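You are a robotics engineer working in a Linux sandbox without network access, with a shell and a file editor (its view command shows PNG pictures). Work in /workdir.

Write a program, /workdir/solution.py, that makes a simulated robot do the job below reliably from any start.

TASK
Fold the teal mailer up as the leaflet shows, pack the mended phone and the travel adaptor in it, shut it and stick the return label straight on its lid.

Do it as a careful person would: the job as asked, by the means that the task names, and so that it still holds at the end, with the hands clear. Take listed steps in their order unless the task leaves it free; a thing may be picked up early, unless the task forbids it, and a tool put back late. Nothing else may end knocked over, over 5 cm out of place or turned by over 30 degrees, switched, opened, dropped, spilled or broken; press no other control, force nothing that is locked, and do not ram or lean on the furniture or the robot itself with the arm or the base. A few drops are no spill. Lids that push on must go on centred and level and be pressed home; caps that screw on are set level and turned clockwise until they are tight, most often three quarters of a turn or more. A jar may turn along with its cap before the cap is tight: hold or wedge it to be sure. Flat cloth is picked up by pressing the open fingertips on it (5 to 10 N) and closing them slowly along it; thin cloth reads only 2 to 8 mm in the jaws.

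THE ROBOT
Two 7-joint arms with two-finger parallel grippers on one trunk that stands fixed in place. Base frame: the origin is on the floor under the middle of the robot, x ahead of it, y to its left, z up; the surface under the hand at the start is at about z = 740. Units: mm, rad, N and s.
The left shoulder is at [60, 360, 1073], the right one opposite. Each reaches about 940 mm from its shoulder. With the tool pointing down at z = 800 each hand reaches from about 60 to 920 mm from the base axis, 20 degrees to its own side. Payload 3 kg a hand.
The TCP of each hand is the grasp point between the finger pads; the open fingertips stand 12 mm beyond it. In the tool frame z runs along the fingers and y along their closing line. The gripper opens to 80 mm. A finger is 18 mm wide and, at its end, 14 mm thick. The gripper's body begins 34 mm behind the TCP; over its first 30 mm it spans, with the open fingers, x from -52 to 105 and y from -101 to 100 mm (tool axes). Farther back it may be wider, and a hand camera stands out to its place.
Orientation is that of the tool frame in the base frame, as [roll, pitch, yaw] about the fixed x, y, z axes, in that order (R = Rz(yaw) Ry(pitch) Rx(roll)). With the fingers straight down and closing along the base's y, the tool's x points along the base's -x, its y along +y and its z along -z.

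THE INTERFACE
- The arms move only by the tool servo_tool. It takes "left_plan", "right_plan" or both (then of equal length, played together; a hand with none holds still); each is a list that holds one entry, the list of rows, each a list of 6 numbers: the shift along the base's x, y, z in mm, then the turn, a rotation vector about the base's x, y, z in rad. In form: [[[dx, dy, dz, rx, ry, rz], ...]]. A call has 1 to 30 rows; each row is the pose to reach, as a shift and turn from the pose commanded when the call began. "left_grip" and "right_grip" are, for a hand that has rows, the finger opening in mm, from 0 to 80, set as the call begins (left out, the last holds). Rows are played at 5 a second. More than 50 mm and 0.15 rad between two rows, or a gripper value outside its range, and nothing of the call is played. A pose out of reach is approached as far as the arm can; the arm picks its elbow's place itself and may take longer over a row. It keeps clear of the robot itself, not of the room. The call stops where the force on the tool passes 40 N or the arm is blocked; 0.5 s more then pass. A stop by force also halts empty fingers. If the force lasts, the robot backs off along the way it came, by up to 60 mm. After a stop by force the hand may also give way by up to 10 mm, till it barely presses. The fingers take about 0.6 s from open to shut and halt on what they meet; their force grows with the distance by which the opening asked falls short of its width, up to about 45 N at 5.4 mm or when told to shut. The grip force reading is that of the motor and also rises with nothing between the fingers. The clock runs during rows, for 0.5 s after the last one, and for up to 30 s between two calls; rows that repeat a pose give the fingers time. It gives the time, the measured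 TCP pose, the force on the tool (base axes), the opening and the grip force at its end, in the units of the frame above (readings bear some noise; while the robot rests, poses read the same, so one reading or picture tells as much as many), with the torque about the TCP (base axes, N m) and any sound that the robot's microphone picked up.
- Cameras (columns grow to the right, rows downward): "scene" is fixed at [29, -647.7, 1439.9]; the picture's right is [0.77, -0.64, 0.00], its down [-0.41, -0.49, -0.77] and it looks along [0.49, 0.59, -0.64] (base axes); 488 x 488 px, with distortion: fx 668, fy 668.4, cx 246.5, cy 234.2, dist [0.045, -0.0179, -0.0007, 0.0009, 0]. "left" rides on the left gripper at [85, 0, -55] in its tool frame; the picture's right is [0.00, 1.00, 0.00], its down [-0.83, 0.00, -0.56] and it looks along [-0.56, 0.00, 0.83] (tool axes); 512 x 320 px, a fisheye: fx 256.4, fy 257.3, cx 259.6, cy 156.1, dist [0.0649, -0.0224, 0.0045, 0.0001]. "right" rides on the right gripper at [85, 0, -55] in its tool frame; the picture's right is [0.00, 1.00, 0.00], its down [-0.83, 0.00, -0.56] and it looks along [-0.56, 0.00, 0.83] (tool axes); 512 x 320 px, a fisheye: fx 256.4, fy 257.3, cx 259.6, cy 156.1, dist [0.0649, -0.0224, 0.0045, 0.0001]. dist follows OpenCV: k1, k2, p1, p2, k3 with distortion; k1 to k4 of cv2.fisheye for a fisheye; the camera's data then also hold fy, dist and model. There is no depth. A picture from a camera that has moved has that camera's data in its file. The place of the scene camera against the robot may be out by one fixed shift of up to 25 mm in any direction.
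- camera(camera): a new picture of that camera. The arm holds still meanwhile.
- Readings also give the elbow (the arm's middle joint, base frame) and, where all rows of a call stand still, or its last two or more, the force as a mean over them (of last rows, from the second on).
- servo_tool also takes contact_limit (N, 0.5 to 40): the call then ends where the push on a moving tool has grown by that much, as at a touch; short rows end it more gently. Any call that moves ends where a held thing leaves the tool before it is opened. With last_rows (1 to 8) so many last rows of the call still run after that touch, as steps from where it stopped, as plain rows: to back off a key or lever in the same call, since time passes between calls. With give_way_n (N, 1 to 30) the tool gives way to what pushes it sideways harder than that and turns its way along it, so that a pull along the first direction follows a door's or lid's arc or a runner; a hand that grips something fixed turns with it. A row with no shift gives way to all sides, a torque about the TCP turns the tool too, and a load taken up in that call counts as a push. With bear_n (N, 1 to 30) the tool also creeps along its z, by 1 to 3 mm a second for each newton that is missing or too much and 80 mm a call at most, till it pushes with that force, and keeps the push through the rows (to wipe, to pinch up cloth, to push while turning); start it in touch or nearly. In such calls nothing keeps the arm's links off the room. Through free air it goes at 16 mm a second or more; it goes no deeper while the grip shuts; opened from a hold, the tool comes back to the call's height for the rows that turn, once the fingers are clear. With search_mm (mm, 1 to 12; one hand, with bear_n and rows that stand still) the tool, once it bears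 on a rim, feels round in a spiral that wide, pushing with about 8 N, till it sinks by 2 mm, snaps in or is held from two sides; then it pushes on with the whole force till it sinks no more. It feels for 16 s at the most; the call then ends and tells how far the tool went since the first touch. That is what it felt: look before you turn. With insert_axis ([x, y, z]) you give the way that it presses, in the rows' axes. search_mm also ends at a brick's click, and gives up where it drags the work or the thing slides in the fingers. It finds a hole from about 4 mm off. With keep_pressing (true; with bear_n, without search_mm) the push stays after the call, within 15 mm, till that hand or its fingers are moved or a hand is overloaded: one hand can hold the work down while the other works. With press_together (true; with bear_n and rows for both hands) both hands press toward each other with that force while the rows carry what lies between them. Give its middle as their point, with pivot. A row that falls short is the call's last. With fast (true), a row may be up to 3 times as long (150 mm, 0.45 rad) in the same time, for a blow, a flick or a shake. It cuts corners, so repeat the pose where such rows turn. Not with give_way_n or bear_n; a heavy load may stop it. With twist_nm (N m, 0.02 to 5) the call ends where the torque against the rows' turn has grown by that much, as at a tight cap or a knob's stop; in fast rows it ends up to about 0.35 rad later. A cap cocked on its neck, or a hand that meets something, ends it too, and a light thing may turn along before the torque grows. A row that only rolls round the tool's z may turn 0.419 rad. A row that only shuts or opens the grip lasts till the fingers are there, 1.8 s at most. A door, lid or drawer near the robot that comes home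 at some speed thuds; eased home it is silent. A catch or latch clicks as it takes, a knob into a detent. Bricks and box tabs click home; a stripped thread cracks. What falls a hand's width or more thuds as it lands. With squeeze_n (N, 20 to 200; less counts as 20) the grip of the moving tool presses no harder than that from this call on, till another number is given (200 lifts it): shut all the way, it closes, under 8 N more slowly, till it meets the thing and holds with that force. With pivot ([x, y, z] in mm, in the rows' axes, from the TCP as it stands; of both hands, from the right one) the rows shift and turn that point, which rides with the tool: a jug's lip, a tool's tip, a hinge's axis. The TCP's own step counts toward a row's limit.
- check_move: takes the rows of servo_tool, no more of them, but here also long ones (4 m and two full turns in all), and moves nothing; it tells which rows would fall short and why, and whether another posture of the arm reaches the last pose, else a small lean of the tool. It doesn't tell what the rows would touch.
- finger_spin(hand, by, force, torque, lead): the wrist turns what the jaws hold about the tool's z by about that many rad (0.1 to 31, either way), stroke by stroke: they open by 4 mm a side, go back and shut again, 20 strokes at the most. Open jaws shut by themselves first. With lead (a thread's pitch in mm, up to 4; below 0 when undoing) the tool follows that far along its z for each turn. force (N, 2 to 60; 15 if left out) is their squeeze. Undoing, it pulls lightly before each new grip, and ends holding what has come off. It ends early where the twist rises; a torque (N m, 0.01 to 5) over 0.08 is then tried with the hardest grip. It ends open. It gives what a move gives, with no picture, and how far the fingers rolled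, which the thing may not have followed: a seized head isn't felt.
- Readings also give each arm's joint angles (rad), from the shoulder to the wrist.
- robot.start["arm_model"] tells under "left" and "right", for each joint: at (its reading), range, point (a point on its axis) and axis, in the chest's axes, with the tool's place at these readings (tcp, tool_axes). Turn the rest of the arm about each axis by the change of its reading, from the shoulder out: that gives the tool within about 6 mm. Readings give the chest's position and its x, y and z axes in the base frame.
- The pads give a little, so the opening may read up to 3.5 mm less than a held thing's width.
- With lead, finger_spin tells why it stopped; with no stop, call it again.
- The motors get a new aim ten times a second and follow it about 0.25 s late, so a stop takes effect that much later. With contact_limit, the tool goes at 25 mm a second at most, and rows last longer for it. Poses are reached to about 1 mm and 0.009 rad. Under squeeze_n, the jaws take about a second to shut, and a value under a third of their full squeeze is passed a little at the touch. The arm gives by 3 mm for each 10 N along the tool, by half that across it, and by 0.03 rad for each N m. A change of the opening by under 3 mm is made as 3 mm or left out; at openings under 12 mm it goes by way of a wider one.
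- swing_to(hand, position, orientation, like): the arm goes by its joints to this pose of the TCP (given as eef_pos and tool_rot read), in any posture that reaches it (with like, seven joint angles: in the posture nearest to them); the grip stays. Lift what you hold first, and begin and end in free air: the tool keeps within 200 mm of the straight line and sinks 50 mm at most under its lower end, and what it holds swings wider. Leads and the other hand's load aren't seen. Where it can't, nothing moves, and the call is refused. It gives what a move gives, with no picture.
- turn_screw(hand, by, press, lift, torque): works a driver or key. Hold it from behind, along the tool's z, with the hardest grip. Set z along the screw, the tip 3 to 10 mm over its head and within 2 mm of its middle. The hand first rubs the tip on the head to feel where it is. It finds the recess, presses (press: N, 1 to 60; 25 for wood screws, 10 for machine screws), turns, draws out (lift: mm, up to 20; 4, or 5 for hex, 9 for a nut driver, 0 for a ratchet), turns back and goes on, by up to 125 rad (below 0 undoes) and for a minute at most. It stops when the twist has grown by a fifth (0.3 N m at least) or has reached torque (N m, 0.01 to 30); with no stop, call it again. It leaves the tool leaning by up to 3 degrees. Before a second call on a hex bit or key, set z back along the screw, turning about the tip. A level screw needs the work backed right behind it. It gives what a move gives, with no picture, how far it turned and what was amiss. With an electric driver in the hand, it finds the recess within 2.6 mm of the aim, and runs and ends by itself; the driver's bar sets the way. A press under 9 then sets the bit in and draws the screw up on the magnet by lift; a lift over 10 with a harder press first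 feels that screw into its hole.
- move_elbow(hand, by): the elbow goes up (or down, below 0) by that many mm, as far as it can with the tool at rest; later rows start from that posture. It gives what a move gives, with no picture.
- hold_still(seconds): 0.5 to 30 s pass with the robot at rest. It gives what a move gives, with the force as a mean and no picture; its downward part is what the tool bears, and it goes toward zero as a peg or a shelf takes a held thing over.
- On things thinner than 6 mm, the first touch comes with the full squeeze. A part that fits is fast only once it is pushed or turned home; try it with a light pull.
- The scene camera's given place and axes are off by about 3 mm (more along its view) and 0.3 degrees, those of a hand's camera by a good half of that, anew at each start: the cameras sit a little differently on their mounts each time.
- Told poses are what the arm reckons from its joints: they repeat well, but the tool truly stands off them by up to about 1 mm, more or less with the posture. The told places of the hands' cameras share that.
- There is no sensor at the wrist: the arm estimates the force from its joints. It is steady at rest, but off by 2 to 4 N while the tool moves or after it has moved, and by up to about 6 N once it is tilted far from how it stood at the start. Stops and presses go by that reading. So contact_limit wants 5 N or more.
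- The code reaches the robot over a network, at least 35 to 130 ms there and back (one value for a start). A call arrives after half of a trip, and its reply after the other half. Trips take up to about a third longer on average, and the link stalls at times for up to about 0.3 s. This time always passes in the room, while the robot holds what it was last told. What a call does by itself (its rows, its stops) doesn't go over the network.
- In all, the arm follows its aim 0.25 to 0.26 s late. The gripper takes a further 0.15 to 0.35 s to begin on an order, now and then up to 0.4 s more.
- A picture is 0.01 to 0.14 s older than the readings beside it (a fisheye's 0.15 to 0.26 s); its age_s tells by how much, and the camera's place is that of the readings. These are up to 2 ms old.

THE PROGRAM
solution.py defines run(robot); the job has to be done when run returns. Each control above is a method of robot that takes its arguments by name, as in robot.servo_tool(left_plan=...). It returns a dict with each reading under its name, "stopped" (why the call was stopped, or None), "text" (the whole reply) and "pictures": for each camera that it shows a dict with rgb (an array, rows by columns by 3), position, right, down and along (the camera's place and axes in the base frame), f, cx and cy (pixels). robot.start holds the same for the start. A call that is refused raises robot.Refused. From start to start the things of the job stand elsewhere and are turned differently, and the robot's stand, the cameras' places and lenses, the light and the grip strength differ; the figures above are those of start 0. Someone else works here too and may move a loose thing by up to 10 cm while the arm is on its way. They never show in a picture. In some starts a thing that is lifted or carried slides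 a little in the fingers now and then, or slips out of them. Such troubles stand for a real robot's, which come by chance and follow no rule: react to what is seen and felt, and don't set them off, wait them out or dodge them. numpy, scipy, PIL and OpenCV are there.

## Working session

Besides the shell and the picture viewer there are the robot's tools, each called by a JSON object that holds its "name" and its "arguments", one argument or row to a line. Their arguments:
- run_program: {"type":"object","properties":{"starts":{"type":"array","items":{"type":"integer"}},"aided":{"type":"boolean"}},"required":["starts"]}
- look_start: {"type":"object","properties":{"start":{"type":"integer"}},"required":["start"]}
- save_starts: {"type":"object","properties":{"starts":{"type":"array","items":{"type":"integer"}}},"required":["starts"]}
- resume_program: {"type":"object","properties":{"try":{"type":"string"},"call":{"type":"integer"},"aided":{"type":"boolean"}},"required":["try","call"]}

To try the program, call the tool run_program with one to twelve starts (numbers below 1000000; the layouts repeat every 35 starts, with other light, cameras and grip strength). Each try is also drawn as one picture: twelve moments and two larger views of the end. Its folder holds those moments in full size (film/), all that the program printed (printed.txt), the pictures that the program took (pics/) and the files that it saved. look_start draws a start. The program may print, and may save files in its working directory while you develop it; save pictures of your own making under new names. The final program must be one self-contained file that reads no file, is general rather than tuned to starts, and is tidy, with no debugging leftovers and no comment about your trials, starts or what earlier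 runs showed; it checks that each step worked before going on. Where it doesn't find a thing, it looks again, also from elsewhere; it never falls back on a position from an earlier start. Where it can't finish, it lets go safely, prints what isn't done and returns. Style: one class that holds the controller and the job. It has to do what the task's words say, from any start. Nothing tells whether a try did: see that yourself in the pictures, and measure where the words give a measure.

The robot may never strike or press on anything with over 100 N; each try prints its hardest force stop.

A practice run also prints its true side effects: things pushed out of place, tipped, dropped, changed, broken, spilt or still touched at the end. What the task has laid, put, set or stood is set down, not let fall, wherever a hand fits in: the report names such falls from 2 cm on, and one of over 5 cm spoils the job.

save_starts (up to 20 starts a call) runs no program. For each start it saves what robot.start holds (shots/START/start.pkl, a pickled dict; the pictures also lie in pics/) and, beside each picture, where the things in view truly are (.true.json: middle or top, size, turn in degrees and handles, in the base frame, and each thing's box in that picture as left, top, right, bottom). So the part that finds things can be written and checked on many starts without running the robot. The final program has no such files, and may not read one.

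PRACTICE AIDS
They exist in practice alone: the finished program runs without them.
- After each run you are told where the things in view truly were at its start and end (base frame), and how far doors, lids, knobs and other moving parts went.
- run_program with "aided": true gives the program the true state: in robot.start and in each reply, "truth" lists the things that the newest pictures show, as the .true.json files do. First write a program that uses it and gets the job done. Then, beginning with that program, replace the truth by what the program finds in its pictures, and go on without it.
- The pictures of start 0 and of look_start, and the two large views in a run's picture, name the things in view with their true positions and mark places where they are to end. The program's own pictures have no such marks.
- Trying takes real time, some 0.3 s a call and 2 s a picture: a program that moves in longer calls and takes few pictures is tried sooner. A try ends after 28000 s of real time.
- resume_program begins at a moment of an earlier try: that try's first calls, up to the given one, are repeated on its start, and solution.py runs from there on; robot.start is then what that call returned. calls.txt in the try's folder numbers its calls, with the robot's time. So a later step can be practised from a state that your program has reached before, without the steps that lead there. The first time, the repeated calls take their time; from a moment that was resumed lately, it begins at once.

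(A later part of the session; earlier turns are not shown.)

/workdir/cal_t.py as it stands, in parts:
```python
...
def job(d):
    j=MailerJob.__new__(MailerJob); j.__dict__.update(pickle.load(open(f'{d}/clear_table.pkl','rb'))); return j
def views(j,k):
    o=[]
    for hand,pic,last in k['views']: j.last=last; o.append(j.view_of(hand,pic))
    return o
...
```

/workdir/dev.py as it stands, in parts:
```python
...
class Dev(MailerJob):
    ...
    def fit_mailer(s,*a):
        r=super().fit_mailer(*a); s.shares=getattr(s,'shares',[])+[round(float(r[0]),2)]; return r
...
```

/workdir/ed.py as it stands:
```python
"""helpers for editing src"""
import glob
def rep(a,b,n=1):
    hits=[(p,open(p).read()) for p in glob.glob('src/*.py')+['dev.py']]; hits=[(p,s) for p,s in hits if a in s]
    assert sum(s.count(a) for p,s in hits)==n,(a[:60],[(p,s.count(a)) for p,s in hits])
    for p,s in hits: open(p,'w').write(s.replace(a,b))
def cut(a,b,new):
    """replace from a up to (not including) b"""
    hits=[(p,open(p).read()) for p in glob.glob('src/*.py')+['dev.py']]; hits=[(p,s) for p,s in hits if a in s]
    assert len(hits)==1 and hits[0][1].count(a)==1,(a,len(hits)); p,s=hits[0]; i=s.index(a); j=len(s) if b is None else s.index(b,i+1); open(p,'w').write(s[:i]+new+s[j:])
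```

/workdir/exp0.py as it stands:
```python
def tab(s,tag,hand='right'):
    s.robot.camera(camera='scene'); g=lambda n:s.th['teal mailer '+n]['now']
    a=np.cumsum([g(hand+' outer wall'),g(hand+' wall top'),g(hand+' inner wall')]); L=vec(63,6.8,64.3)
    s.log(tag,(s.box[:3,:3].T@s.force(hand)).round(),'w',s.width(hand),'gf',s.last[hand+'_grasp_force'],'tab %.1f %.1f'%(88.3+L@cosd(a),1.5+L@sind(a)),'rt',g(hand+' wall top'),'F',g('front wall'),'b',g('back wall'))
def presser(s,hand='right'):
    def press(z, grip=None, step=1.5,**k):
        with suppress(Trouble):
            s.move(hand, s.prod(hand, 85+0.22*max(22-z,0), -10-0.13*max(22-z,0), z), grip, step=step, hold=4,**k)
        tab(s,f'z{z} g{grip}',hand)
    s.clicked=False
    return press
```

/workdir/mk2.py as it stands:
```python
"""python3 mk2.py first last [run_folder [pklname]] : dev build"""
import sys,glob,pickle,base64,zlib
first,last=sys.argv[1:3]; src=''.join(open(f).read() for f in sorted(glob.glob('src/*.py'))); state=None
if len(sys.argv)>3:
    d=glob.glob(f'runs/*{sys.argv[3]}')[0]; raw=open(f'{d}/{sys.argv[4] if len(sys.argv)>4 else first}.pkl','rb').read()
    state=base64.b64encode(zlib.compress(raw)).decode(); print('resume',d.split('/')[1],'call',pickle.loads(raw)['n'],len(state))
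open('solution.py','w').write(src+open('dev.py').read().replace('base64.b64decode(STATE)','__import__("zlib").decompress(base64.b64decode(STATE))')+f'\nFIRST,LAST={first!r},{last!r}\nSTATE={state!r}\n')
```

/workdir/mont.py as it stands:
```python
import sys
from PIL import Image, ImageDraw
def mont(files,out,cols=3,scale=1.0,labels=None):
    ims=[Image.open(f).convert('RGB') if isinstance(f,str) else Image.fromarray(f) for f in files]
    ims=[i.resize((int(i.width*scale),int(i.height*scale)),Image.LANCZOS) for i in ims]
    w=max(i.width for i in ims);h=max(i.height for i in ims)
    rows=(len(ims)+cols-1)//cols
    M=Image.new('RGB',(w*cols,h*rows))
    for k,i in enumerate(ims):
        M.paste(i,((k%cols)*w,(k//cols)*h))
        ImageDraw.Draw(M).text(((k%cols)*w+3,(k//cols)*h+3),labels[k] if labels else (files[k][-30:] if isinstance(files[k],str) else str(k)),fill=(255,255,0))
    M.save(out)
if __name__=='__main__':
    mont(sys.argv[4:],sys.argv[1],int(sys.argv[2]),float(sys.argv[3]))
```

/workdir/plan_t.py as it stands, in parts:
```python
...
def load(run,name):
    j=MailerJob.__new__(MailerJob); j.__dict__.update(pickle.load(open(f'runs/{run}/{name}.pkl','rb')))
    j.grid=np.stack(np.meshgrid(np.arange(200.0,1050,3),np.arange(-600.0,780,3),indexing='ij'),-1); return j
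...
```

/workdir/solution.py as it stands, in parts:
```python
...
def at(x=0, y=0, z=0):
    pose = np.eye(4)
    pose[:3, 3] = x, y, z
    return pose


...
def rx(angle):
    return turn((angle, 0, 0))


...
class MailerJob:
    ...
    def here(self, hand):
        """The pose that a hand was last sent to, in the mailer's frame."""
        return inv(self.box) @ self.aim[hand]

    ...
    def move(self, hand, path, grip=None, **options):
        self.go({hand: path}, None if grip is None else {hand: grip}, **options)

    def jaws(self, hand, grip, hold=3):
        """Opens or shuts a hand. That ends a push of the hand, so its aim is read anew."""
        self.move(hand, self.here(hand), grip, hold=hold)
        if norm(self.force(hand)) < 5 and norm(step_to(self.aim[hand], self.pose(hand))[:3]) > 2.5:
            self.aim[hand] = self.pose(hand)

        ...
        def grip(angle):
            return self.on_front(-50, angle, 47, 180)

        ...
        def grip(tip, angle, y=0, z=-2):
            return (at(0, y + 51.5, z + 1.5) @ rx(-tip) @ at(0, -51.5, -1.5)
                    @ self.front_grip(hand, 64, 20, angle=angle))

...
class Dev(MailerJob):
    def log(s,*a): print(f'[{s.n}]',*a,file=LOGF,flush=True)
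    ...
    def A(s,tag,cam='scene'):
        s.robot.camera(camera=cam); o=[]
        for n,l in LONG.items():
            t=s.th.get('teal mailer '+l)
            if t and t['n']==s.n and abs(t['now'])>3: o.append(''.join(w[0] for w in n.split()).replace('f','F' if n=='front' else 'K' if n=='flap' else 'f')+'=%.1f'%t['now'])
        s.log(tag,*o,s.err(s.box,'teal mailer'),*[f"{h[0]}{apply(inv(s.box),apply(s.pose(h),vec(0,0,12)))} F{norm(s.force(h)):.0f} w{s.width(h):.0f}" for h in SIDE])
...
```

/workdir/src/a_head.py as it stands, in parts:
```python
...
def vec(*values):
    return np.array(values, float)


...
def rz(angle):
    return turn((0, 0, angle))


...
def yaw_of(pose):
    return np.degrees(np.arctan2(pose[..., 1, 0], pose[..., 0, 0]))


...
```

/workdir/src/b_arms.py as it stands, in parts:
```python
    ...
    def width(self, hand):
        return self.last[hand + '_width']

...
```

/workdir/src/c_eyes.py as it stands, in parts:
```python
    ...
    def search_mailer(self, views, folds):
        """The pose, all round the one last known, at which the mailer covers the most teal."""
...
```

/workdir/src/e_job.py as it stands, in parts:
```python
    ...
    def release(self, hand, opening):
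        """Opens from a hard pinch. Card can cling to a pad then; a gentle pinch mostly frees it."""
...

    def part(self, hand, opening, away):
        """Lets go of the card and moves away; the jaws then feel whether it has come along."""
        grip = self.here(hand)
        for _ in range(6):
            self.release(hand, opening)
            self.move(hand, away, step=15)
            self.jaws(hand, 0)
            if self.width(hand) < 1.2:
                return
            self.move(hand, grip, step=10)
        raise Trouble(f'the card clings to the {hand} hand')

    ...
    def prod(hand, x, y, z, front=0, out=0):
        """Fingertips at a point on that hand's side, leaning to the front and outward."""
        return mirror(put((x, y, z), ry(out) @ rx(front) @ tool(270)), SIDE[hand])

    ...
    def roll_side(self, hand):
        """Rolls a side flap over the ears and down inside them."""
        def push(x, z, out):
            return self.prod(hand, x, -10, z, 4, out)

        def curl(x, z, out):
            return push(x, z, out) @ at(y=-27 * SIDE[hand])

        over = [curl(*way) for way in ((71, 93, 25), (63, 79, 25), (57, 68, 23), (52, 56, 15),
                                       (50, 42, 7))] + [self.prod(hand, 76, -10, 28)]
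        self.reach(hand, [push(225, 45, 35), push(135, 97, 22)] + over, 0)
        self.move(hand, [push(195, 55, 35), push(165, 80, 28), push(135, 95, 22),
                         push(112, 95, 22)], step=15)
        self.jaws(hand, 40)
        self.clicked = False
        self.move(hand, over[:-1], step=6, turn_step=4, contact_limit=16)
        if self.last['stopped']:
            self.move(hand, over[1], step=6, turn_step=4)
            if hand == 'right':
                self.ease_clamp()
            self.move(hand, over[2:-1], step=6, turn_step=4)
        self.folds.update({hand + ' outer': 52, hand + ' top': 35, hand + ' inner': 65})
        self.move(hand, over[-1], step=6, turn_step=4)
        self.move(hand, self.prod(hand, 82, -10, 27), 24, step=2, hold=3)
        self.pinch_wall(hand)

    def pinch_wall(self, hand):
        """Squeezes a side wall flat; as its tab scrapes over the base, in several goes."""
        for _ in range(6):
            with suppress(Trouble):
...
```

{"name": "resume_program", "arguments": {
  "try": "150_start3506",
  "call": 161,
  "aided": true
}}

```text
start 3506: the program ran to its end; ended at 273 s after 50 calls; force stops 2, the hardest at 45 N; side effects: ret box is still touched; ret box left back ear is still touched; picture: runs/156_start3506/film.png
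truly, at the start (base frame, mm): teal mailer middle [597.0, -81.0, 741.0], turned 152.0 degrees; mended phone middle [626.0, 383.0, 748.0], turned 11.0 degrees; teal mailer inside top [595.0, -84.0, 743.0], turned 152.0 degrees; travel adaptor middle [593.0, 245.0, 751.0], turned 172.0 degrees; return label middle [670.0, -384.0, 815.0], turned -75.0 degrees; teal mailer lid middle [519.0, -225.0, 741.0], turned to -0.0 degrees (shut 90.0, open 0.0); teal mailer tuck flap middle [482.0, -293.0, 741.0], turned to -0.0 degrees (shut 90.0, open 0.0); teal mailer right lid wing middle [431.0, -177.0, 741.0], turned to 0.0 degrees (shut 90.0, open 0.0); teal mailer back wall middle [557.0, -154.0, 741.0], turned to -0.0 degrees (shut 90.0, open 0.0); teal mailer left lid wing middle [607.0, -273.0, 741.0], turned to 0.0 degrees (shut 90.0, open 0.0); teal mailer right front ear middle [541.0, 42.0, 741.0], turned to -0.0 degrees (shut 90.0, open 0.0); teal mailer right back ear middle [464.0, -101.0, 741.0], turned to 0.0 degrees (shut 90.0, open 0.0); teal mailer left back ear middle [653.0, -204.0, 741.0], turned to 0.0 degrees (shut 90.0, open 0.0); teal mailer right inner wall middle [431.0, 9.0, 741.0], turned to -0.0 degrees (shut 90.0, open 0.0); teal mailer right wall top middle [461.0, -7.0, 741.0], turned to -0.0 degrees (shut 90.0, open 0.0); teal mailer right outer wall middle [492.0, -23.0, 741.0], turned to -0.0 degrees (shut 90.0, open 0.0)
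truly, at the end (base frame, mm): teal mailer middle [584.0, 66.0, 742.0], turned -91.0 degrees; mended phone middle [816.0, 391.0, 748.0], turned 0.0 degrees; teal mailer inside top [588.0, 66.0, 743.0], turned -91.0 degrees; travel adaptor middle [712.0, 430.0, 751.0], turned -180.0 degrees; return label middle [670.0, -384.0, 815.0], turned -75.0 degrees; teal mailer left back ear middle [668.0, 172.0, 742.0], turned to 1.3 degrees (shut 90.0, open 0.0); teal mailer left outer wall middle [586.0, 186.0, 742.0], turned to 0.7 degrees (shut 90.0, open 0.0); teal mailer left wall top middle [587.0, 220.0, 742.0], turned to 1.2 degrees (shut 90.0, open 0.0); teal mailer back wall middle [667.0, 64.0, 741.0], turned to 0.0 degrees (shut 90.0, open 0.0); teal mailer left lid wing middle [750.0, 163.0, 742.0], turned to 1.3 degrees (shut 90.0, open 0.0); teal mailer left inner wall middle [587.0, 254.0, 744.0], turned to 1.1 degrees (shut 90.0, open 0.0); teal mailer left front ear middle [520.0, 174.0, 768.0], turned to -1.2 degrees (shut 90.0, open 0.0); teal mailer lid middle [749.0, 63.0, 742.0], turned to 0.0 degrees (shut 90.0, open 0.0); teal mailer front wall middle [518.0, 67.0, 769.0], turned to 61.5 degrees (shut 90.0, open 0.0); teal mailer right back ear middle [664.0, -43.0, 742.0], turned to 0.5 degrees (shut 90.0, open 0.0); teal mailer tuck flap middle [826.0, 61.0, 742.0], turned to 0.1 degrees (shut 90.0, open 0.0)
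truly, parts that move: teal mailer lid turns from 90 (shut) to 0 (open) degrees: -0 at the start, -0 to 0.1 on the way, 0 at the end; teal mailer tuck flap turns from 90 (shut) to 0 (open) degrees: -0 at the start, -0 to 0.1 on the way, 0.1 at the end; teal mailer right lid wing turns from 90 (shut) to 0 (open) degrees: 0 at the start, 0 to 0.4 on the way, 0.4 at the end; teal mailer back wall turns from 90 (shut) to 0 (open) degrees: -0 at the start, -0.1 to 1.5 on the way, 0 at the end; teal mailer left lid wing turns from 90 (shut) to 0 (open) degrees: 0 at the start, 0 to 3 on the way, 1.3 at the end; teal mailer right front ear turns from 90 (shut) to 0 (open) degrees: -0 at the start, -0 to 0.2 on the way, 0.2 at the end; teal mailer right back ear turns from 90 (shut) to 0 (open) degrees: 0 at the start, 0 to 0.6 on the way, 0.5 at the end; teal mailer left back ear turns from 90 (shut) to 0 (open) degrees: 0 at the start, 0 to 4.8 on the way, 1.3 at the end
Trouble while trying to experiment: stopped in row 5 (left hand): the force on the tool passed its limit at 45 N (the readings are from after the stop); the commanded pose is now the measured one
The mailer is folded, packed, shut and labelled.
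```

```bash
cd /workdir && cut -c1-240 runs/156_start3506/log.txt | head -50; ls runs/156_start3506/pics | head -30
```

```text
[129] begin F=66.9 (-2.5 0.9 -0.7) l[-259.8  -37.1  228. ] F3 w0 r[ 49.2 -65.3  33.5] F3 w2
[131] open26 F=67.0 (-2.5 -8.1 -0.7) l[-259.8  -37.   228. ] F3 w0 r[ 49.5 -65.2  33.4] F2 w26
[138] pinned F=66.0 lfe=-3.4 (-4.3 -10.2 0.3) l[-65.1   6.7  16.1] F35 w0 r[ 50.6 -66.4  33.1] F3 w25
[140] out3 F=65.7 lfe=-3.9 (-5.3 -9.2 0.3) l[-65.5   6.9  15.9] F35 w0 r[ 50.3 -67.   34.4] F9 w25
[140] [ 2.8  5.2 -6.9] [-7.5  3.  33.6]
[142] out6 F=65.6 lfe=-4.3 lo=3.2 (-6.2 -9.3 1.3) l[-65.7   6.9  15.5] F34 w0 r[ 50.3 -67.4  35.8] F12 w25
[142] [ 4.2  6.3 -9.3] [-6.7  2.8 32.9]
[144] out10 F=65.7 lfe=-4.7 lo=3.9 (-7.2 -9.3 1.3) l[-64.8   7.3  15.3] F33 w0 r[ 51.1 -68.   37.5] F19 w26
[144] [  7.5   9.3 -15.3] [-7.   1.4 32.3]
[146] out20 F=66.2 lfe=-3.5 lbe=3.6 lo=5.0 (-12.2 -5.7 2.3) l[-63.2   7.   15.8] F35 w0 r[ 53.1 -72.1  43.1] F27 w26
[146] [ 12.5   9.2 -22.2] [-9.   0.5 33.9]
[147] # ['stopped in row 5 (left hand): the force on the tool passed its limit at 45 N (the readings are from after the stop); the commanded pose is now the measured one']
[147] recover
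[156] begin F=61.6 (-14.6 39.7 0.3) l[-89.8 -40.6 199.5] F5 w50 r[  47.6 -148.8  198.9] F2 w50
[158] open26 F=61.6 (-14.6 39.7 0.3) l[-89.7 -40.6 199.4] F5 w50 r[  47.6 -148.8  199.1] F2 w26
[165] pinned F=61.5 (-14.6 39.7 0.3) l[-62.4  10.4   6.7] F14 w0 r[  47.7 -149.2  199.3] F2 w26
[167] out3 F=61.5 (-14.6 39.7 0.3) l[-62.4  10.5   6.7] F13 w0 r[  47.  -150.5  202.1] F2 w26
[167] [-1.2  1.5 -0.5] [-3.9  1.7 12.6]
[169] out6 F=61.5 (-14.6 39.7 0.3) l[-62.4  10.5   6.7] F13 w0 r[  46.4 -151.7  204.5] F2 w26
[169] [-1.1  1.1 -0.9] [-3.8  1.9 12.6]
[171] out10 F=61.5 (-14.6 39.7 0.3) l[-62.4  10.6   6.7] F13 w0 r[  45.4 -152.8  208.5] F1 w26
[171] [-0.4  0.3 -0.4] [-3.5  1.6 12.5]
[173] out20 F=61.5 (-14.6 39.7 0.3) l[-62.4  10.7   6.7] F13 w0 r[  44.4 -156.9  217.5] F1 w26
[173] [-0.1 -0.5  0.1] [-3.2  1.8 12.4]
[175] out40 F=61.5 (-14.6 39.7 0.3) l[-62.4  10.8   6.7] F13 w0 r[  42.1 -164.6  235.5] F1 w26
[175] [-0.4  0.5 -0.2] [-3.1  1.6 12.5]
[178] shut F=61.5 (-14.6 39.7 0.3) l[-62.4  10.8   6.7] F13 w0 r[  42.1 -165.   235.7] F1 w0
191_scene.json
191_scene.png
193_scene.json
193_scene.png
194_right.json
194_right.png
200_scene.json
200_scene.png
202_scene.json
202_scene.png
204_scene.json
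204_scene.png
206_scene.json
206_scene.png
208_scene.json
208_scene.png
218_scene.json
218_scene.png
220_scene.json
220_scene.png
221_right.json
221_right.png
227_scene.json
227_scene.png
229_scene.json
229_scene.png
231_scene.json
231_scene.png
233_scene.json
233_scene.png
```

```bash
cd /workdir && cat > exp.py <<'E'
def experiment(s):
    h='right'; s.box=s.box@at(y=50); grip=s.here(h); s.A('begin')
    def test(tag):
        s.jaws(h,8); s.A(tag+' 8'); y=s.th['teal mailer']['centre'][0]; F=s.th['teal mailer front wall']['now']
        s.jaws(h,30); s.A(tag+' 30'); 
        return abs(s.th['teal mailer']['centre'][0]-y)<3
    for w in (26,50,80):
        s.jaws(h,w); s.A(f'open{w}')
    if test('wide'): return
    s.jaws(h,8)
    for d in (3,6,9):
        with suppress(Trouble): s.move(h,grip@at(z=d),step=2,hold=2)
        s.A(f'in{d}')
    s.move(h,grip,step=3)
    if test('push'): return
    s.jaws(h,8)
    s.move(h,[grip@rx(15),grip@rx(-15),grip],turn_step=5)
    if test('rock'): return
    s.move(h,grip,0,hold=8,squeeze_n=20); s.A('soft'); s.log(s.last['right_grasp_force'])
    if test('soft'): return
E
python3 mk2.py experiment experiment 150_start3506 fold_front && cat exp0.py exp.py >> solution.py
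```

```text
resume 150_start3506 call 128 308928
```

{"name": "resume_program", "arguments": {
  "try": "150_start3506",
  "call": 161,
  "aided": true
}}

```text
start 3506: the program ran to its end; ended at 257 s after 29 calls; force stops 0; side effects: none; picture: runs/157_start3506/film.png
truly, at the start (base frame, mm): teal mailer middle [597.0, -81.0, 741.0], turned 152.0 degrees; mended phone middle [626.0, 383.0, 748.0], turned 11.0 degrees; teal mailer inside top [595.0, -84.0, 743.0], turned 152.0 degrees; travel adaptor middle [593.0, 245.0, 751.0], turned 172.0 degrees; return label middle [670.0, -384.0, 815.0], turned -75.0 degrees; teal mailer lid middle [519.0, -225.0, 741.0], turned to -0.0 degrees (shut 90.0, open 0.0); teal mailer tuck flap middle [482.0, -293.0, 741.0], turned to -0.0 degrees (shut 90.0, open 0.0); teal mailer right lid wing middle [431.0, -177.0, 741.0], turned to 0.0 degrees (shut 90.0, open 0.0); teal mailer back wall middle [557.0, -154.0, 741.0], turned to -0.0 degrees (shut 90.0, open 0.0); teal mailer left lid wing middle [607.0, -273.0, 741.0], turned to 0.0 degrees (shut 90.0, open 0.0); teal mailer right front ear middle [541.0, 42.0, 741.0], turned to -0.0 degrees (shut 90.0, open 0.0); teal mailer right back ear middle [464.0, -101.0, 741.0], turned to 0.0 degrees (shut 90.0, open 0.0); teal mailer left back ear middle [653.0, -204.0, 741.0], turned to 0.0 degrees (shut 90.0, open 0.0); teal mailer right inner wall middle [431.0, 9.0, 741.0], turned to -0.0 degrees (shut 90.0, open 0.0); teal mailer right wall top middle [461.0, -7.0, 741.0], turned to -0.0 degrees (shut 90.0, open 0.0); teal mailer right outer wall middle [492.0, -23.0, 741.0], turned to -0.0 degrees (shut 90.0, open 0.0)
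truly, at the end (base frame, mm): teal mailer middle [574.0, 79.0, 742.0], turned -90.0 degrees; mended phone middle [816.0, 391.0, 748.0], turned 0.0 degrees; teal mailer inside top [578.0, 79.0, 743.0], turned -90.0 degrees; travel adaptor middle [712.0, 430.0, 751.0], turned -180.0 degrees; return label middle [670.0, -384.0, 815.0], turned -75.0 degrees; teal mailer front wall middle [508.0, 79.0, 769.0], turned to 61.6 degrees (shut 90.0, open 0.0); teal mailer right front ear middle [508.0, -29.0, 768.0], turned to 0.2 degrees (shut 90.0, open 0.0); teal mailer right outer wall middle [574.0, -41.0, 742.0], turned to 0.3 degrees (shut 90.0, open 0.0); teal mailer right wall top middle [574.0, -76.0, 742.0], turned to 0.0 degrees (shut 90.0, open 0.0); teal mailer left front ear middle [509.0, 186.0, 768.0], turned to 1.1 degrees (shut 90.0, open 0.0); teal mailer right inner wall middle [574.0, -110.0, 742.0], turned to -0.0 degrees (shut 90.0, open 0.0); teal mailer back wall middle [657.0, 78.0, 742.0], turned to -0.0 degrees (shut 90.0, open 0.0); teal mailer right back ear middle [655.0, -29.0, 742.0], turned to 0.6 degrees (shut 90.0, open 0.0); teal mailer left outer wall middle [574.0, 199.0, 742.0], turned to 0.1 degrees (shut 90.0, open 0.0); teal mailer left wall top middle [575.0, 234.0, 742.0], turned to -0.0 degrees (shut 90.0, open 0.0); teal mailer left back ear middle [656.0, 186.0, 742.0], turned to 1.1 degrees (shut 90.0, open 0.0)
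truly, parts that move: teal mailer lid turns from 90 (shut) to 0 (open) degrees: -0 at the start, -0 to -0 on the way, -0 at the end; teal mailer tuck flap turns from 90 (shut) to 0 (open) degrees: -0 at the start, -0 to -0 on the way, -0 at the end; teal mailer right lid wing turns from 90 (shut) to 0 (open) degrees: 0 at the start, 0 to 0 on the way, 0 at the end; teal mailer back wall turns from 90 (shut) to 0 (open) degrees: -0 at the start, -0 to 1 on the way, -0 at the end; teal mailer left lid wing turns from 90 (shut) to 0 (open) degrees: 0 at the start, 0 to 0 on the way, 0 at the end; teal mailer right front ear turns from 90 (shut) to 0 (open) degrees: -0 at the start, -0 to 0.2 on the way, 0.2 at the end; teal mailer right back ear turns from 90 (shut) to 0 (open) degrees: 0 at the start, 0 to 0.6 on the way, 0.6 at the end; teal mailer left back ear turns from 90 (shut) to 0 (open) degrees: 0 at the start, 0 to 1.1 on the way, 1.1 at the end
The mailer is folded, packed, shut and labelled.
```

```bash
cd /workdir && cut -c1-200 runs/157_start3506/log.txt | head -40
```

```text
[129] begin F=66.9 (-2.5 0.9 -0.7) l[-259.8  -37.1  228. ] F3 w0 r[ 49.2 -65.3  33.5] F3 w2
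[131] open26 F=67.0 (-2.5 -8.1 -0.7) l[-259.8  -37.   228. ] F3 w0 r[ 49.5 -65.2  33.4] F2 w26
[133] open50 F=66.9 (-2.5 -19.1 -0.7) l[-259.8  -37.   228. ] F4 w0 r[ 49.5 -65.1  33.4] F2 w50
[135] open80 F=66.4 (-2.5 -32.1 -0.7) l[-259.8  -37.   228. ] F3 w0 r[ 49.5 -65.1  33.3] F2 w80
[137] wide 8 F=67.7 (-2.5 -1.1 -0.7) l[-259.8  -37.   228. ] F3 w0 r[ 49.5 -65.   33.3] F3 w8
[139] wide 30 F=67.5 (-2.5 -10.1 -0.7) l[-259.8  -37.   228. ] F3 w0 r[ 49.5 -65.   33.2] F2 w30
[142] in3 F=67.9 (-2.5 -1.1 -0.7) l[-259.8  -37.2  228.1] F3 w0 r[ 49.6 -64.7  32.7] F7 w7
[144] in6 F=67.7 (-1.5 -2.1 -0.7) l[-259.8  -37.3  228.2] F3 w0 r[ 49.2 -64.3  32.6] F14 w7
[146] in9 F=67.4 (-1.5 -2.1 0.3) l[-259.7  -37.4  228.3] F3 w0 r[ 49.1 -64.2  32.5] F19 w7
[149] push 8 F=67.6 (-2.5 -0.1 0.3) l[-259.8  -37.1  228. ] F3 w0 r[ 50.3 -65.8  33.4] F2 w7
[151] push 30 F=67.3 (-2.3 -10.1 0.3) l[-259.8  -37.   228. ] F3 w0 r[ 50.3 -65.8  33.3] F2 w30
[155] rock 8 F=63.0 (-1.5 -0.1 -0.7) l[-259.8  -37.1  228. ] F4 w0 r[ 49.7 -65.4  33.6] F3 w8
[157] rock 30 F=61.6 (-1.5 -0.1 -0.7) l[-259.8  -37.   228. ] F4 w0 r[ 49.7 -65.3  33.6] F2 w30
```

```bash
cd /workdir && grep -n "def measure" -B42 -A32 src/c_eyes.py; grep -n "def locate_blank" -A22 src/d_scene.py
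```

```text
225-
226-            def weights(p):
227-                return band(p, -99, -2) - band(p, 3, 14)
228-        if within is not None:
229-            chart = np.where(within, chart, 0)
230-        score, pose = self.match(chart, weights, 130 if name == 'label' else 90, yaws)
231-        return self.fit_thing(name, views, pose @ at(z=base)) if score > least else None
232-
233-    def fit_thing(self, name, views, pose):
234-        half, radius, height, colour = THINGS[name]
235-        outline = loop(rounded(*half, radius), 3)
236-        levels = (height, 2) if name == 'phone' else (height,)
237-        x, share = self.fit(
238-            views, lambda x: [apply(pose @ flat(*x), raised(outline, z)) for z in levels],
239-            (5, 5, 8), 'dark' if name == 'phone' else colour, (6, 5, 4, 3, 3))
240-        return pose @ flat(*x) if share > 0.45 else None
241-
242-    def fit_mailer(self, views, pose, folds, changes):
243-        """The share of the outline found, and the pose and folds that fit the views best."""
244-        names = list(PANELS)[1:]
245-        guess = vec(*(folds.get(name, 0) for name in names))
246-        spread = [5, 5, 2] + [changes.get(name, (0, 3))[1] for name in names]
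247-
248-        def state(x):
249-            return pose @ flat(*x[:3]), dict(zip(names, guess + x[3:]))
250-
251-        x, share = self.fit(views, lambda x: self.mailer_faces(*state(x)), spread, 'teal')
252-        return share, *state(x)
253-
254-    def search_mailer(self, views, folds):
255-        """The pose, all round the one last known, at which the mailer covers the most teal."""
256-        points = np.vstack(self.mailer_faces(np.eye(4), folds)[::2])[::6]
257-        shifts = np.array([at(x, y) for x, y in product(range(-120, 121, 10), repeat=2)])
258-        best = (-np.inf, None)
259-        for yaw in range(-32, 33, 8):
260-            poses = self.box @ shifts @ rz(yaw)
261-            teal = self.sample(views, 'teal', apply(poses, points).reshape(-1, 3))
262-            score = np.nan_to_num(np.clip(teal / 0.1 - 1.3, -1, 1)).reshape(len(poses), -1).sum(1)
263-            if score.max() > best[0]:
264-                best = score.max(), poses[score.argmax()]
265-        return best[1]
266-
267:    def measure(self, views, changes):
268-        """Corrects the mailer's pose and folds by the views; tells whether it was in its place.
269-
270-        changes gives a likely angle and a doubt for each fold that has just been worked on.
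271-        """
272-        hoped = {**self.folds, **{name: angle for name, (angle, _) in changes.items()}}
273-        undone = [{**hoped, name: self.folds.get(name, 0)} for name in changes] + [self.folds]
274-        fits = [self.fit_mailer(views, self.box, folds, changes)
275-                for folds in [hoped] + [folds for folds in undone if folds != hoped]]
276-        if max(fit[0] for fit in fits) < 0.65:
277-            fits.append(self.fit_mailer(views, self.search_mailer(views, hoped), hoped, changes))
278-        share, pose, folds = max(fits, key=lambda fit: fit[0] + 0.04 * (fit is fits[0]))
279-        if share < 0.5:
280-            return False
281-        shift = norm(step_to(self.box, pose)[:3])
282-        self.box, self.folds = pose, folds
283-        return shift < 20
18:    def locate_blank(self):
19-        """Looks for the flat blank from above it, then from other places."""
20-        x, y, _ = apply(self.box, vec(0, 42, 0))
21-        for place in ((np.clip(x - 40, 440, 620), np.clip(y, -60, 160)), (500, 20), (600, 60)):
22-            pose = self.find_blank(self.overview(*place))
23-            if pose is not None:
24-                self.box = pose
25-                return
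26-        raise Trouble('the blank is not to be seen')
27-
28-    def survey(self):
29-        """Finds everything on the table and tunes the cameras."""
30-        self.box = at(540, 20, self.TABLE)
31-        self.locate_blank()
32-        x, y, _ = apply(self.box, vec(0, 42, 0))
33-        x, views = np.clip(x, 480, 620), []
34-        for places in ({'left': (x, y + 50, 100), 'right': (600, min(y - 400, -300), 260)},
35-                       {'left': (x - 40, y + 20, 180), 'right': (470, min(y - 400, -300), 180)},
36-                       {'left': (x, y - 20, 250), 'right': (470, min(y - 450, -350), 180)},
37-                       {'left': (470, max(y + 450, 400), 180), 'right': (x, y + 20, 110)},
38-                       {'left': (600, max(y + 400, 400), 100), 'right': (x, y - 50, 260)}):
39-            views += self.look_down(places, 20, 1080)
40-        self.calibrate(views)
```

```bash
cd /workdir && grep -n -E "recover|TROUBLE|measure|state|==" runs/150_start3522/log.txt | sed -n '/roll_right/,$p' | cut -c1-260; ls runs/150_start3522/see_*measure* | tail -12; sed -n 60,130p src/c_eyes.py
```

```text
38:[318] == roll_right 500 1094
39:[339] # ['stopped in row 3 (right hand): the force on the tool passed its limit at 51 N (the readings are from after the stop); the commanded pose is now the measured one']
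40:[340] # ['stopped in row 2 (right hand): the held thing left the tool; the commanded pose is now the measured one']
41:[351] # ['stopped in row 3 (right hand): the force on the tool passed its limit at 57 N (the readings are from after the stop); the commanded pose is now the measured one']
42:[362] # ['stopped in row 2 (right hand): the force on the tool passed its limit at 55 N (the readings are from after the stop); the commanded pose is now the measured one']
43:[371] # ['stopped in row 2 (right hand): the held thing left the tool; the commanded pose is now the measured one']
44:[374] # ['stopped in row 3 (right hand): the force on the tool passed its limit at 63 N (the readings are from after the stop); the commanded pose is now the measured one']
45:[385] # ['stopped in row 2 (right hand): the force on the tool passed its limit at 57 N (the readings are from after the stop); the commanded pose is now the measured one']
46:[393] # ['stopped in row 6 (right hand): the held thing left the tool; the commanded pose is now the measured one']
47:[397] # ['stopped in row 2 (right hand): the force on the tool passed its limit at 49 N (the readings are from after the stop); the commanded pose is now the measured one']
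48:[402] TROUBLE the right tab does not click home ['roll_right:1475', 'seat_tab:1461']
49:[406] state F=79.5 b=79.7 lfe=69.9 lbe=80.6 rfe=89.9 rbe=89.9 ro=90.3 rt=60.9 ri=118.7 (-0.8 -10.0 0.9) l[-71.7 -29.2  52.5] F5 w46 r[84.9 -9.9 22.2] F4 w9
50:[406] recover
51:[421] measure False 0.88 [0.15, 0.12, 0.16, 0.88] (-2.1 -33.5 5.9) -> (1.6 -0.1 -0.3) front=41/40 back=75/76 lid=-2/-1 flap=0/0 left front ear=83/66 left back ear=82/81 left wing=-0/-3 left outer=-0/0 left top=1/0 left inner=0/0 right wing=-2/-1
52:[427] measure True 0.97 [0.96, 0.97, 0.97, 0.97, 0.97, 0.97, 0.97, 0.97, 0.97, 0.97, 0.97, 0.97, 0.97, 0.97, 0.97, 0.97, 0.96] (1.6 -0.1 -0.3) -> (1.7 0.2 -0.2) back=76/76 lid=-1/-1 flap=1/0 left front ear=83/66 left back ear=83/81 left wing=-2/-3 left oute
53:[427] == raise_right 694 1484
54:[436] == clamp_left 710 1504
55:[455] measure True 0.97 [] (4.0 -3.0 0.0) -> (1.8 0.4 -0.3) left front ear=83/67 right outer=55/49
56:[475] measure True 0.88 [0.47, 0.47] (-1.0 -3.6 1.7) -> (-0.3 -1.0 0.6) back=92/93 left front ear=83/67
57:[475] == roll_right 766 1636
59:[488] # ['stopped in row 6 (right hand): the force on the tool passed its limit at 48 N (the readings are from after the stop); the commanded pose is now the measured one']
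60:[488] TROUBLE stopped in row 6 (right hand): the force on the tool passed its limit at 48 N (the readings are from after the stop); the commanded pose is now the measured one ['roll_right:1473', 'roll_side:1419', 'move:297']
61:[492] state F=68.9 b=77.3 lfe=76.4 lbe=81.0 rfe=90.0 rbe=92.4 ro=45.7 rt=44.6 ri=74.7 (18.9 -13.4 3.6) l[-77.  -32.6  51.4] F3 w47 r[72.4 -7.2 65.1] F4 w40
62:[492] recover
63:[507] measure False 0.17 [0.16, 0.06, 0.05, 0.14] (24.2 -20.5 7.6) -> (24.2 -20.5 7.6) front=89/42 back=92/76 lid=-0/-1 flap=-0/0 left front ear=83/74 left back ear=83/81 left wing=-4/-2 left outer=0/0 left top=1/0 left inner=0/0 right wing=-0/-1 right inne
64:[513] measure False 0.18 [0.17, 0.04, 0.03, 0.08] (24.2 -20.5 7.6) -> (24.2 -20.5 7.6) front=89/42 back=92/76 lid=-0/-1 flap=-0/0 left front ear=83/74 left back ear=83/81 left wing=-4/-2 left outer=0/0 left top=1/0 left inner=0/0 right wing=-0/-1
65:[519] measure False 0.26 [0.18, 0.05, 0.05, 0.06] (24.2 -20.5 7.6) -> (24.2 -20.5 7.6) front=89/42 back=92/76 lid=-0/-1 flap=-0/0 left front ear=83/74 left back ear=83/81 left wing=-4/-2 left outer=0/0 left top=1/0 right wing=-0/-1 right inner=69/70
runs/150_start3522/see_223_measure.pkl
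runs/150_start3522/see_261_measure.pkl
runs/150_start3522/see_277_measure.pkl
runs/150_start3522/see_298_measure.pkl
runs/150_start3522/see_318_measure.pkl
runs/150_start3522/see_421_measure.pkl
runs/150_start3522/see_427_measure.pkl
runs/150_start3522/see_455_measure.pkl
runs/150_start3522/see_475_measure.pkl
runs/150_start3522/see_507_measure.pkl
runs/150_start3522/see_513_measure.pkl
runs/150_start3522/see_519_measure.pkl
    def sample(self, views, colour, points):
        """A colour at points in space, blended over the views; nan where none shows them."""
        total, weight = np.zeros((2, len(points)))
        for view in views:
            share = self.in_sight(view, points) / norm(points - view.camera[:3, 3], axis=1) ** 8
            pixels = self.project(view, points)
            total += share * map_coordinates(view.maps[colour], pixels.T[::-1], order=1)
            weight += share
        return total / np.where(weight > 0, weight, np.nan)

    def chart(self, views, colour, height):
        """The colour over the chart of the table, at a height above it."""
        points = raised(self.grid.reshape(-1, 2), self.TABLE + height)
        return self.sample(views, colour, points).reshape(self.grid.shape[:2])

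    def match(self, chart, weights, radius, yaws):
        """The pose at which a pattern (weights by points in its frame) fits a chart best."""
        span = np.arange(-(radius // self.CELL), radius // self.CELL + 1) * self.CELL
        patch = np.stack(np.meshgrid(span, span, indexing='ij'), -1)
        chart = np.nan_to_num(chart).astype(np.float32)
        best = (-np.inf, None)
        for yaw in yaws:
            kernel = weights(apply(rz(-yaw), patch)).astype(np.float32)
            score = cv2.filter2D(chart, -1, kernel, borderType=cv2.BORDER_CONSTANT)
            cell = np.unravel_index(score.argmax(), score.shape)
            if score[cell] > best[0]:
                best = score[cell], at(z=self.TABLE) @ flat(*self.grid[cell], yaw)
        return best

    def cover(self, view, faces):
        """Where the faces that are turned to the camera lie in the picture, in half pixels."""
        mask = np.zeros(np.multiply(view.maps['teal'].shape, 2), np.uint8)
        loops = [self.project(view, face).astype(np.float32) for face in faces]
        facing = [cv2.contourArea(points, True) < 0 for points in loops]
        for points, shown in zip(loops, facing):
            if shown:
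                cv2.fillPoly(mask, [np.round(points * 16).astype(np.int32)], 1, shift=3)
        return mask, loops, facing

    def edges(self, view, faces, colour, reach):
        """Seeks the outline of the faces in a picture, up to reach pixels from where it should be.

        Gives the points' numbers, the outward normals, the offsets found and the share found.
        """
        mask, loops, facing = self.cover(view, faces)
        mask = cv2.morphologyEx(mask, cv2.MORPH_CLOSE, np.ones((5, 5), np.uint8))
        tangents = np.vstack([np.roll(p, -1, 0) - np.roll(p, 1, 0) for p in loops])
        normals = tangents[:, ::-1] * (-1, 1) / (norm(tangents, axis=1, keepdims=True) + 1e-9)
        pixels = np.vstack(loops)

        def profile(image, offsets, scale=1):
            spots = pixels[:, None] + normals[:, None] * offsets[:, None]
            return map_coordinates(image, (spots * scale).T[::-1], order=1, mode='nearest').T

        covered = profile(mask, vec(-2, 1.5, 3.5), 2)
        index = np.flatnonzero(np.repeat(facing, [len(p) for p in loops])
                               & (covered == (1, 0, 0)).all(1)
                               & self.in_sight(view, np.vstack(faces)))
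        pixels, normals = pixels[index], normals[index]
        offsets = np.arange(-reach - 2, reach + 2.1, 0.5)
        values = profile(view.maps[colour], offsets)
        fall = np.maximum(values[:, :-4] - values[:, 4:], 0)
        offsets, rows = offsets[2:-2], np.arange(len(index))
        likely = fall * np.exp(-(offsets / reach) ** 2 / 2)
        if colour == 'teal':
            likely *= np.clip(1.5 - values[:, 4:] / (fall + 1e-3), 0, 1)
        peak = likely[:, 2:-2].argmax(1) + 2
        near = peak[:, None] + np.arange(-2, 3)
        weight = fall[rows[:, None], near] ** 2 + 1e-9
        found = (weight * offsets[near]).sum(1) / weight.sum(1)
        good = likely[rows, peak] > 0.06
```

```bash
cd /workdir && cat > /tmp/e.py <<'E'
exec(open('ed.py').read())
rep('''        for _ in range(6):
            self.release(hand, opening)
            self.move(hand, away, step=15)
''','''        for loosen in (self.release, self.release, self.rock_loose) * 2:
            loosen(hand, opening)
            self.move(hand, away, step=15)
''')
rep('''    def part(self, hand, opening, away):
''','''    def rock_loose(self, hand, opening):
        """Opens from a pinch while rocking the hand, which peels clinging card off its pad."""
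        grip = self.here(hand)
        self.jaws(hand, self.width(hand) + 5.5)
        for angle in (15, -15, 0):
            with suppress(Trouble):
                self.move(hand, grip @ rx(angle), turn_step=5)
        self.jaws(hand, opening)

    def part(self, hand, opening, away):
''')
rep('''        self.move(hand, over[-1], step=6, turn_step=4)
        self.move(hand, self.prod(hand, 82, -10, 27), 24, step=2, hold=3)
''','''        self.move(hand, over[-1], step=6, turn_step=4)
        if hand == 'right':
            for z in (12, 4):
                self.press_wall(hand, 76, z, step=2, hold=8)
            self.move(hand, over[-1], step=3)
        self.move(hand, self.prod(hand, 82, -10, 27), 24, step=2, hold=3)
''')
E
python3 /tmp/e.py; grep -n "def seat_tab" -B14 -A14 src/e_job.py; cat ms_t.py | head -30; cat off.py | head -30
```

```text
315-        self.move(hand, self.prod(hand, 82, -10, 27), 24, step=2, hold=3)
316-        self.pinch_wall(hand)
317-
318-    def pinch_wall(self, hand):
319-        """Squeezes a side wall flat; as its tab scrapes over the base, in several goes."""
320-        for _ in range(6):
321-            with suppress(Trouble):
322-                self.move(hand, self.prod(hand, 84.5, -10, 23), step=2, hold=1)
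323-                self.jaws(hand, 0, 4)
324-            if self.width(hand) < 11.5:
325-                break
326-            self.jaws(hand, 26)
327-        self.check_pinch(hand, 6, 14)
328-
329:    def seat_tab(self, hand):
330-        """Presses a wall's tab home with the palm; jaws that just fit keep it over its slot."""
331-        def press(z, grip=None, step=1.5):
332-            x, y = (85, -10) + max(22 - z, 0) * yielding
333-            with suppress(Trouble):
334-                self.move(hand, self.prod(hand, x, y, z), grip, step=step, hold=4)
335-
336-        # A pressing arm yields inward and to the back, so its aim leads the other way.
337-        yielding = vec(0.22, -0.13) if hand == 'right' else vec(0.12, -0.13)
338-        snug, opening = self.width(hand) + 1, 8.5
339-        for step in (9, 11, 12, 13, 14, 14):
340-            press(23, 14)
341-            press(13)
342-            if not self.clicked:
343-                press(21.5, step=3)
from cal_t import *
for f,ch in (('119_start19/see_122',{'front':(56,12)}),('119_start8/see_314',{'left outer':(45,10),'left top':(0,8)}),('118_start2/see_282',{'left outer':(45,10),'left top':(0,8)}),('119_start7/see_295',{'left outer':(45,10),'left top':(0,8)})):
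    d='runs/'+f.split('/')[0]; m=pickle.load(open(f'runs/{f}_measure.pkl','rb')); j=MailerJob.__new__(MailerJob); j.__dict__.update(pickle.load(open(glob.glob(d+'/r*.pkl' if '19/' not in f else d+'/fold_front.pkl')[0],'rb')))
    j.box=m['box']; j.folds={k:v for k,v in m['folds'].items() if k not in ch}; t0=time.time(); V=views(j,m)
    fm=j.fit_mailer; sh=[]
    def spy(*a): r=fm(*a); sh.append(round(float(r[0]),2)); return r
    j.fit_mailer=spy
    ok=j.measure(V,ch); t=m['truth']['teal mailer']
    print(f,ok,sh,(inv(at(*t['centre'][:2],740)@rz(t['yaw']))@j.box)[:2,3],t['centre'][2],{k:round(j.folds[k]) for k in ch},round(time.time()-t0,1))
"""python3 off.py first last [az,el ...] : runs stages of job.py offline, from cached states"""
import sys,pickle,os; from sim import *
src=open('ctl.py').read()+open('arms.py').read()+open('bring.py').read()+open('job.py').read(); exec(src)
def play(i,j,edge=380,wy=100,save=True,tweak=None):
    if i==1: r=Sim(pos=(edge+114-35,wy),edge=edge); b=Job(r); b.frame(); b.edge=edge; b.wy=wy
    else: r,d=pickle.load(open(f'v/st{i}.pkl','rb')); b=Job.__new__(Job); b.__dict__.update(d); b.r=r
    r.cards='CARDS' in os.environ; r.frames=[]; r.mute=tuple(f'{h}pad{f}~{p}' for h in'<>' for f in'ab' for p in'FK')
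    if tweak: tweak(r,b)
    try:
        for k in range(i,j+1):
            print('==',STAGES[k]); getattr(b,STAGES[k])()
            if save: fr=r.frames; r.frames=[]; pickle.dump((r,{n:v for n,v in b.__dict__.items() if n!='r'}),open(f'v/st{k+1}.pkl','wb')); r.frames=fr
    except Halt as e: b.ang(tag='HALT '+str(e))
    return r,b
if __name__=='__main__':
    r,b=play(int(sys.argv[1]),int(sys.argv[2])); views=[tuple(map(float,a.split(','))) for a in sys.argv[3:]]
    if views: r.film('v/m1.png',[v[:2] for v in views],(b.box@V(0,views[0][3] if len(views[0])>3 else 40,70,1))[:3],scale=views[0][2] if len(views[0])>2 else .8,cols=4)
```

```bash
cd /workdir && cat > /tmp/e.py <<'E'
exec(open('ed.py').read())
cut('''    def seat_tab(self, hand):''','''        snug, opening''','''    def press_wall(self, hand, x, z, grip=None, step=1.5, hold=4):
        """Bears on a side wall with the palm. The arm yields inward and back, so its aim leads."""
        lead = max(22 - z, 0) * vec(0.22 if hand == 'right' else 0.12, -0.13)
        with suppress(Trouble):
            self.move(hand, self.prod(hand, *lead + (x, -10), z), grip, step=step, hold=hold)

    def seat_tab(self, hand):
        """Presses a wall's tab home with the palm; jaws that just fit keep it over its slot."""
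        press = partial(self.press_wall, hand, 85)
''')
E
python3 /tmp/e.py; sed -n 1,22p src/a_head.py; cat cal_t.py | head -20
```

```text
"""Folds the teal mailer, packs the phone and the adaptor, shuts it and sticks the label on.

Lengths are in mm and angles in degrees. Poses are 4 x 4 matrices. The mailer's own frame has
its origin on the table under the middle of its base, x to its right and y toward its lid.
"""
from contextlib import suppress
from heapq import heappop, heappush
from itertools import product
from types import SimpleNamespace

import cv2
import numpy as np
from numpy.linalg import inv, norm
from scipy.ndimage import map_coordinates
from scipy.spatial.transform import Rotation

SIDE = {'left': -1, 'right': 1}
OTHER = {'left': 'right', 'right': 'left'}


def vec(*values):
    return np.array(values, float)
import sys,glob,pickle,time,numpy as np,cv2
from multiprocessing import Pool
exec(''.join(open(f).read() for f in sorted(glob.glob('src/*.py'))))
np.set_printoptions(precision=1,suppress=True,linewidth=200)
def job(d):
    j=MailerJob.__new__(MailerJob); j.__dict__.update(pickle.load(open(f'{d}/clear_table.pkl','rb'))); return j
def views(j,k):
    o=[]
    for hand,pic,last in k['views']: j.last=last; o.append(j.view_of(hand,pic))
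    return o
def one(d):
    j=job(d); k=pickle.load(open(glob.glob(d+'/see_*_calibrate.pkl')[0],'rb')); V=views(j,k); out=[]
    ms=[m for m in (pickle.load(open(f,'rb')) for f in sorted(glob.glob(d+'/see_*_measure.pkl'))) if m['step']!='bring_blank'][:6]
    if not ms: return None
    for tr,ro,tz in ((.01,.001,.01),(2,.2,.01),(2,.2,3),(2,.5,.01),(1,.12,.01),(1,.12,2)):
        box=k['box']
        def model(x):
            for hand, part in zip(SIDE, x[4:].reshape(2, 6)): j.mount[hand] = at(*part[:3]) @ turn(part[3:])
            return j.mailer_faces(box @ flat(*x[:3])@at(z=x[3]), {})[::2]
        x=j.fit(V,model,(5,5,2,tz)+(tr,)*3+(ro,)*3+(tr,)*3+(ro,)*3,'teal',(6,4,3,3))[0]; E=[]
```

```bash
cd /workdir && sed -i 's/^from heapq import heappop, heappush/from functools import partial\nfrom heapq import heappop, heappush/' src/a_head.py && cat > rc_t.py <<'E'
from cal_t import *
for f in ('150_start3522/see_507','150_start3522/see_513','150_start3522/see_519'):
    d='runs/'+f.split('/')[0]; m=pickle.load(open(f'runs/{f}_measure.pkl','rb')); j=job(d); j.mount=m['mount']
    j.box=m['box']; j.folds=m['folds']; V=views(j,m); t=m['truth']['teal mailer']; T=at(*t['centre'][:2],740)@rz(t['yaw'])
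    print({k:round(v[0]) for k,v in m['doubts'].items()})
    print({k[12:]:round(v['now']) for k,v in m['truth'].items() if 'now' in v})
    hoped={k:v[0] for k,v in m['doubts'].items()}
    p=j.search_mailer(V,hoped); print((inv(T)@p)[:2,3],yaw_of(inv(T)@p))
    print(j.fit_mailer(V,T,hoped,m['doubts'])[0])
    cv2.imwrite(f'v/{f[-3:]}.png',m['views'][0][1]['rgb'][...,::-1])
E
python3 rc_t.py; python3 mont.py v/a.png 3 1 v/507.png v/513.png v/519.png
```

```text
{'front': 60, 'back': 69, 'lid': 0, 'flap': 0, 'left front ear': 83, 'left back ear': 83, 'left wing': -4, 'left outer': 0, 'left top': 1, 'left inner': 0, 'right front ear': 81, 'right back ear': 83, 'right wing': 0, 'right outer': 52, 'right top': 40, 'right inner': 69}
{'right outer wall': 41, 'right wall top': 41, 'right inner wall': 70, 'right front ear': 79, 'right back ear': 85, 'left inner wall': 0, 'front wall': 42, 'left wall top': 0, 'back wall': 76, 'right lid wing': -1, 'left back ear': 81, 'left outer wall': 0, 'lid': -1, 'left lid wing': -2, 'left front ear': 74, 'tuck flap': 0}
[37.4 31.7] 7.625136279095268
0.9078947368421053
{'front': 60, 'back': 69, 'lid': 0, 'flap': 0, 'left front ear': 83, 'left back ear': 83, 'left wing': -4, 'left outer': 0, 'left top': 1, 'left inner': 0, 'right front ear': 81, 'right back ear': 83, 'right wing': 0, 'right outer': 52, 'right top': 40, 'right inner': 69}
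{'right outer wall': 41, 'right wall top': 41, 'right inner wall': 70, 'right front ear': 79, 'right back ear': 85, 'left inner wall': 0, 'front wall': 42, 'left wall top': 0, 'back wall': 76, 'right lid wing': -1, 'left back ear': 81, 'left outer wall': 0, 'lid': -1, 'left lid wing': -2, 'left front ear': 74, 'tuck flap': 0}
[81.6 78. ] 39.62513627909527
0.888030888030888
{'front': 60, 'back': 69, 'lid': 0, 'flap': 0, 'left front ear': 83, 'left back ear': 83, 'left wing': -4, 'left outer': 0, 'left top': 1, 'left inner': 0, 'right front ear': 81, 'right back ear': 83, 'right wing': 0, 'right outer': 52, 'right top': 40, 'right inner': 69}
{'right outer wall': 41, 'right wall top': 41, 'right inner wall': 70, 'right front ear': 79, 'right back ear': 85, 'left inner wall': 0, 'front wall': 42, 'left wall top': 0, 'back wall': 76, 'right lid wing': -1, 'left back ear': 81, 'left outer wall': 0, 'lid': -1, 'left lid wing': -2, 'left front ear': 74, 'tuck flap': 0}
[18.2 99.8] 39.62513627909527
0.91324200913242
```

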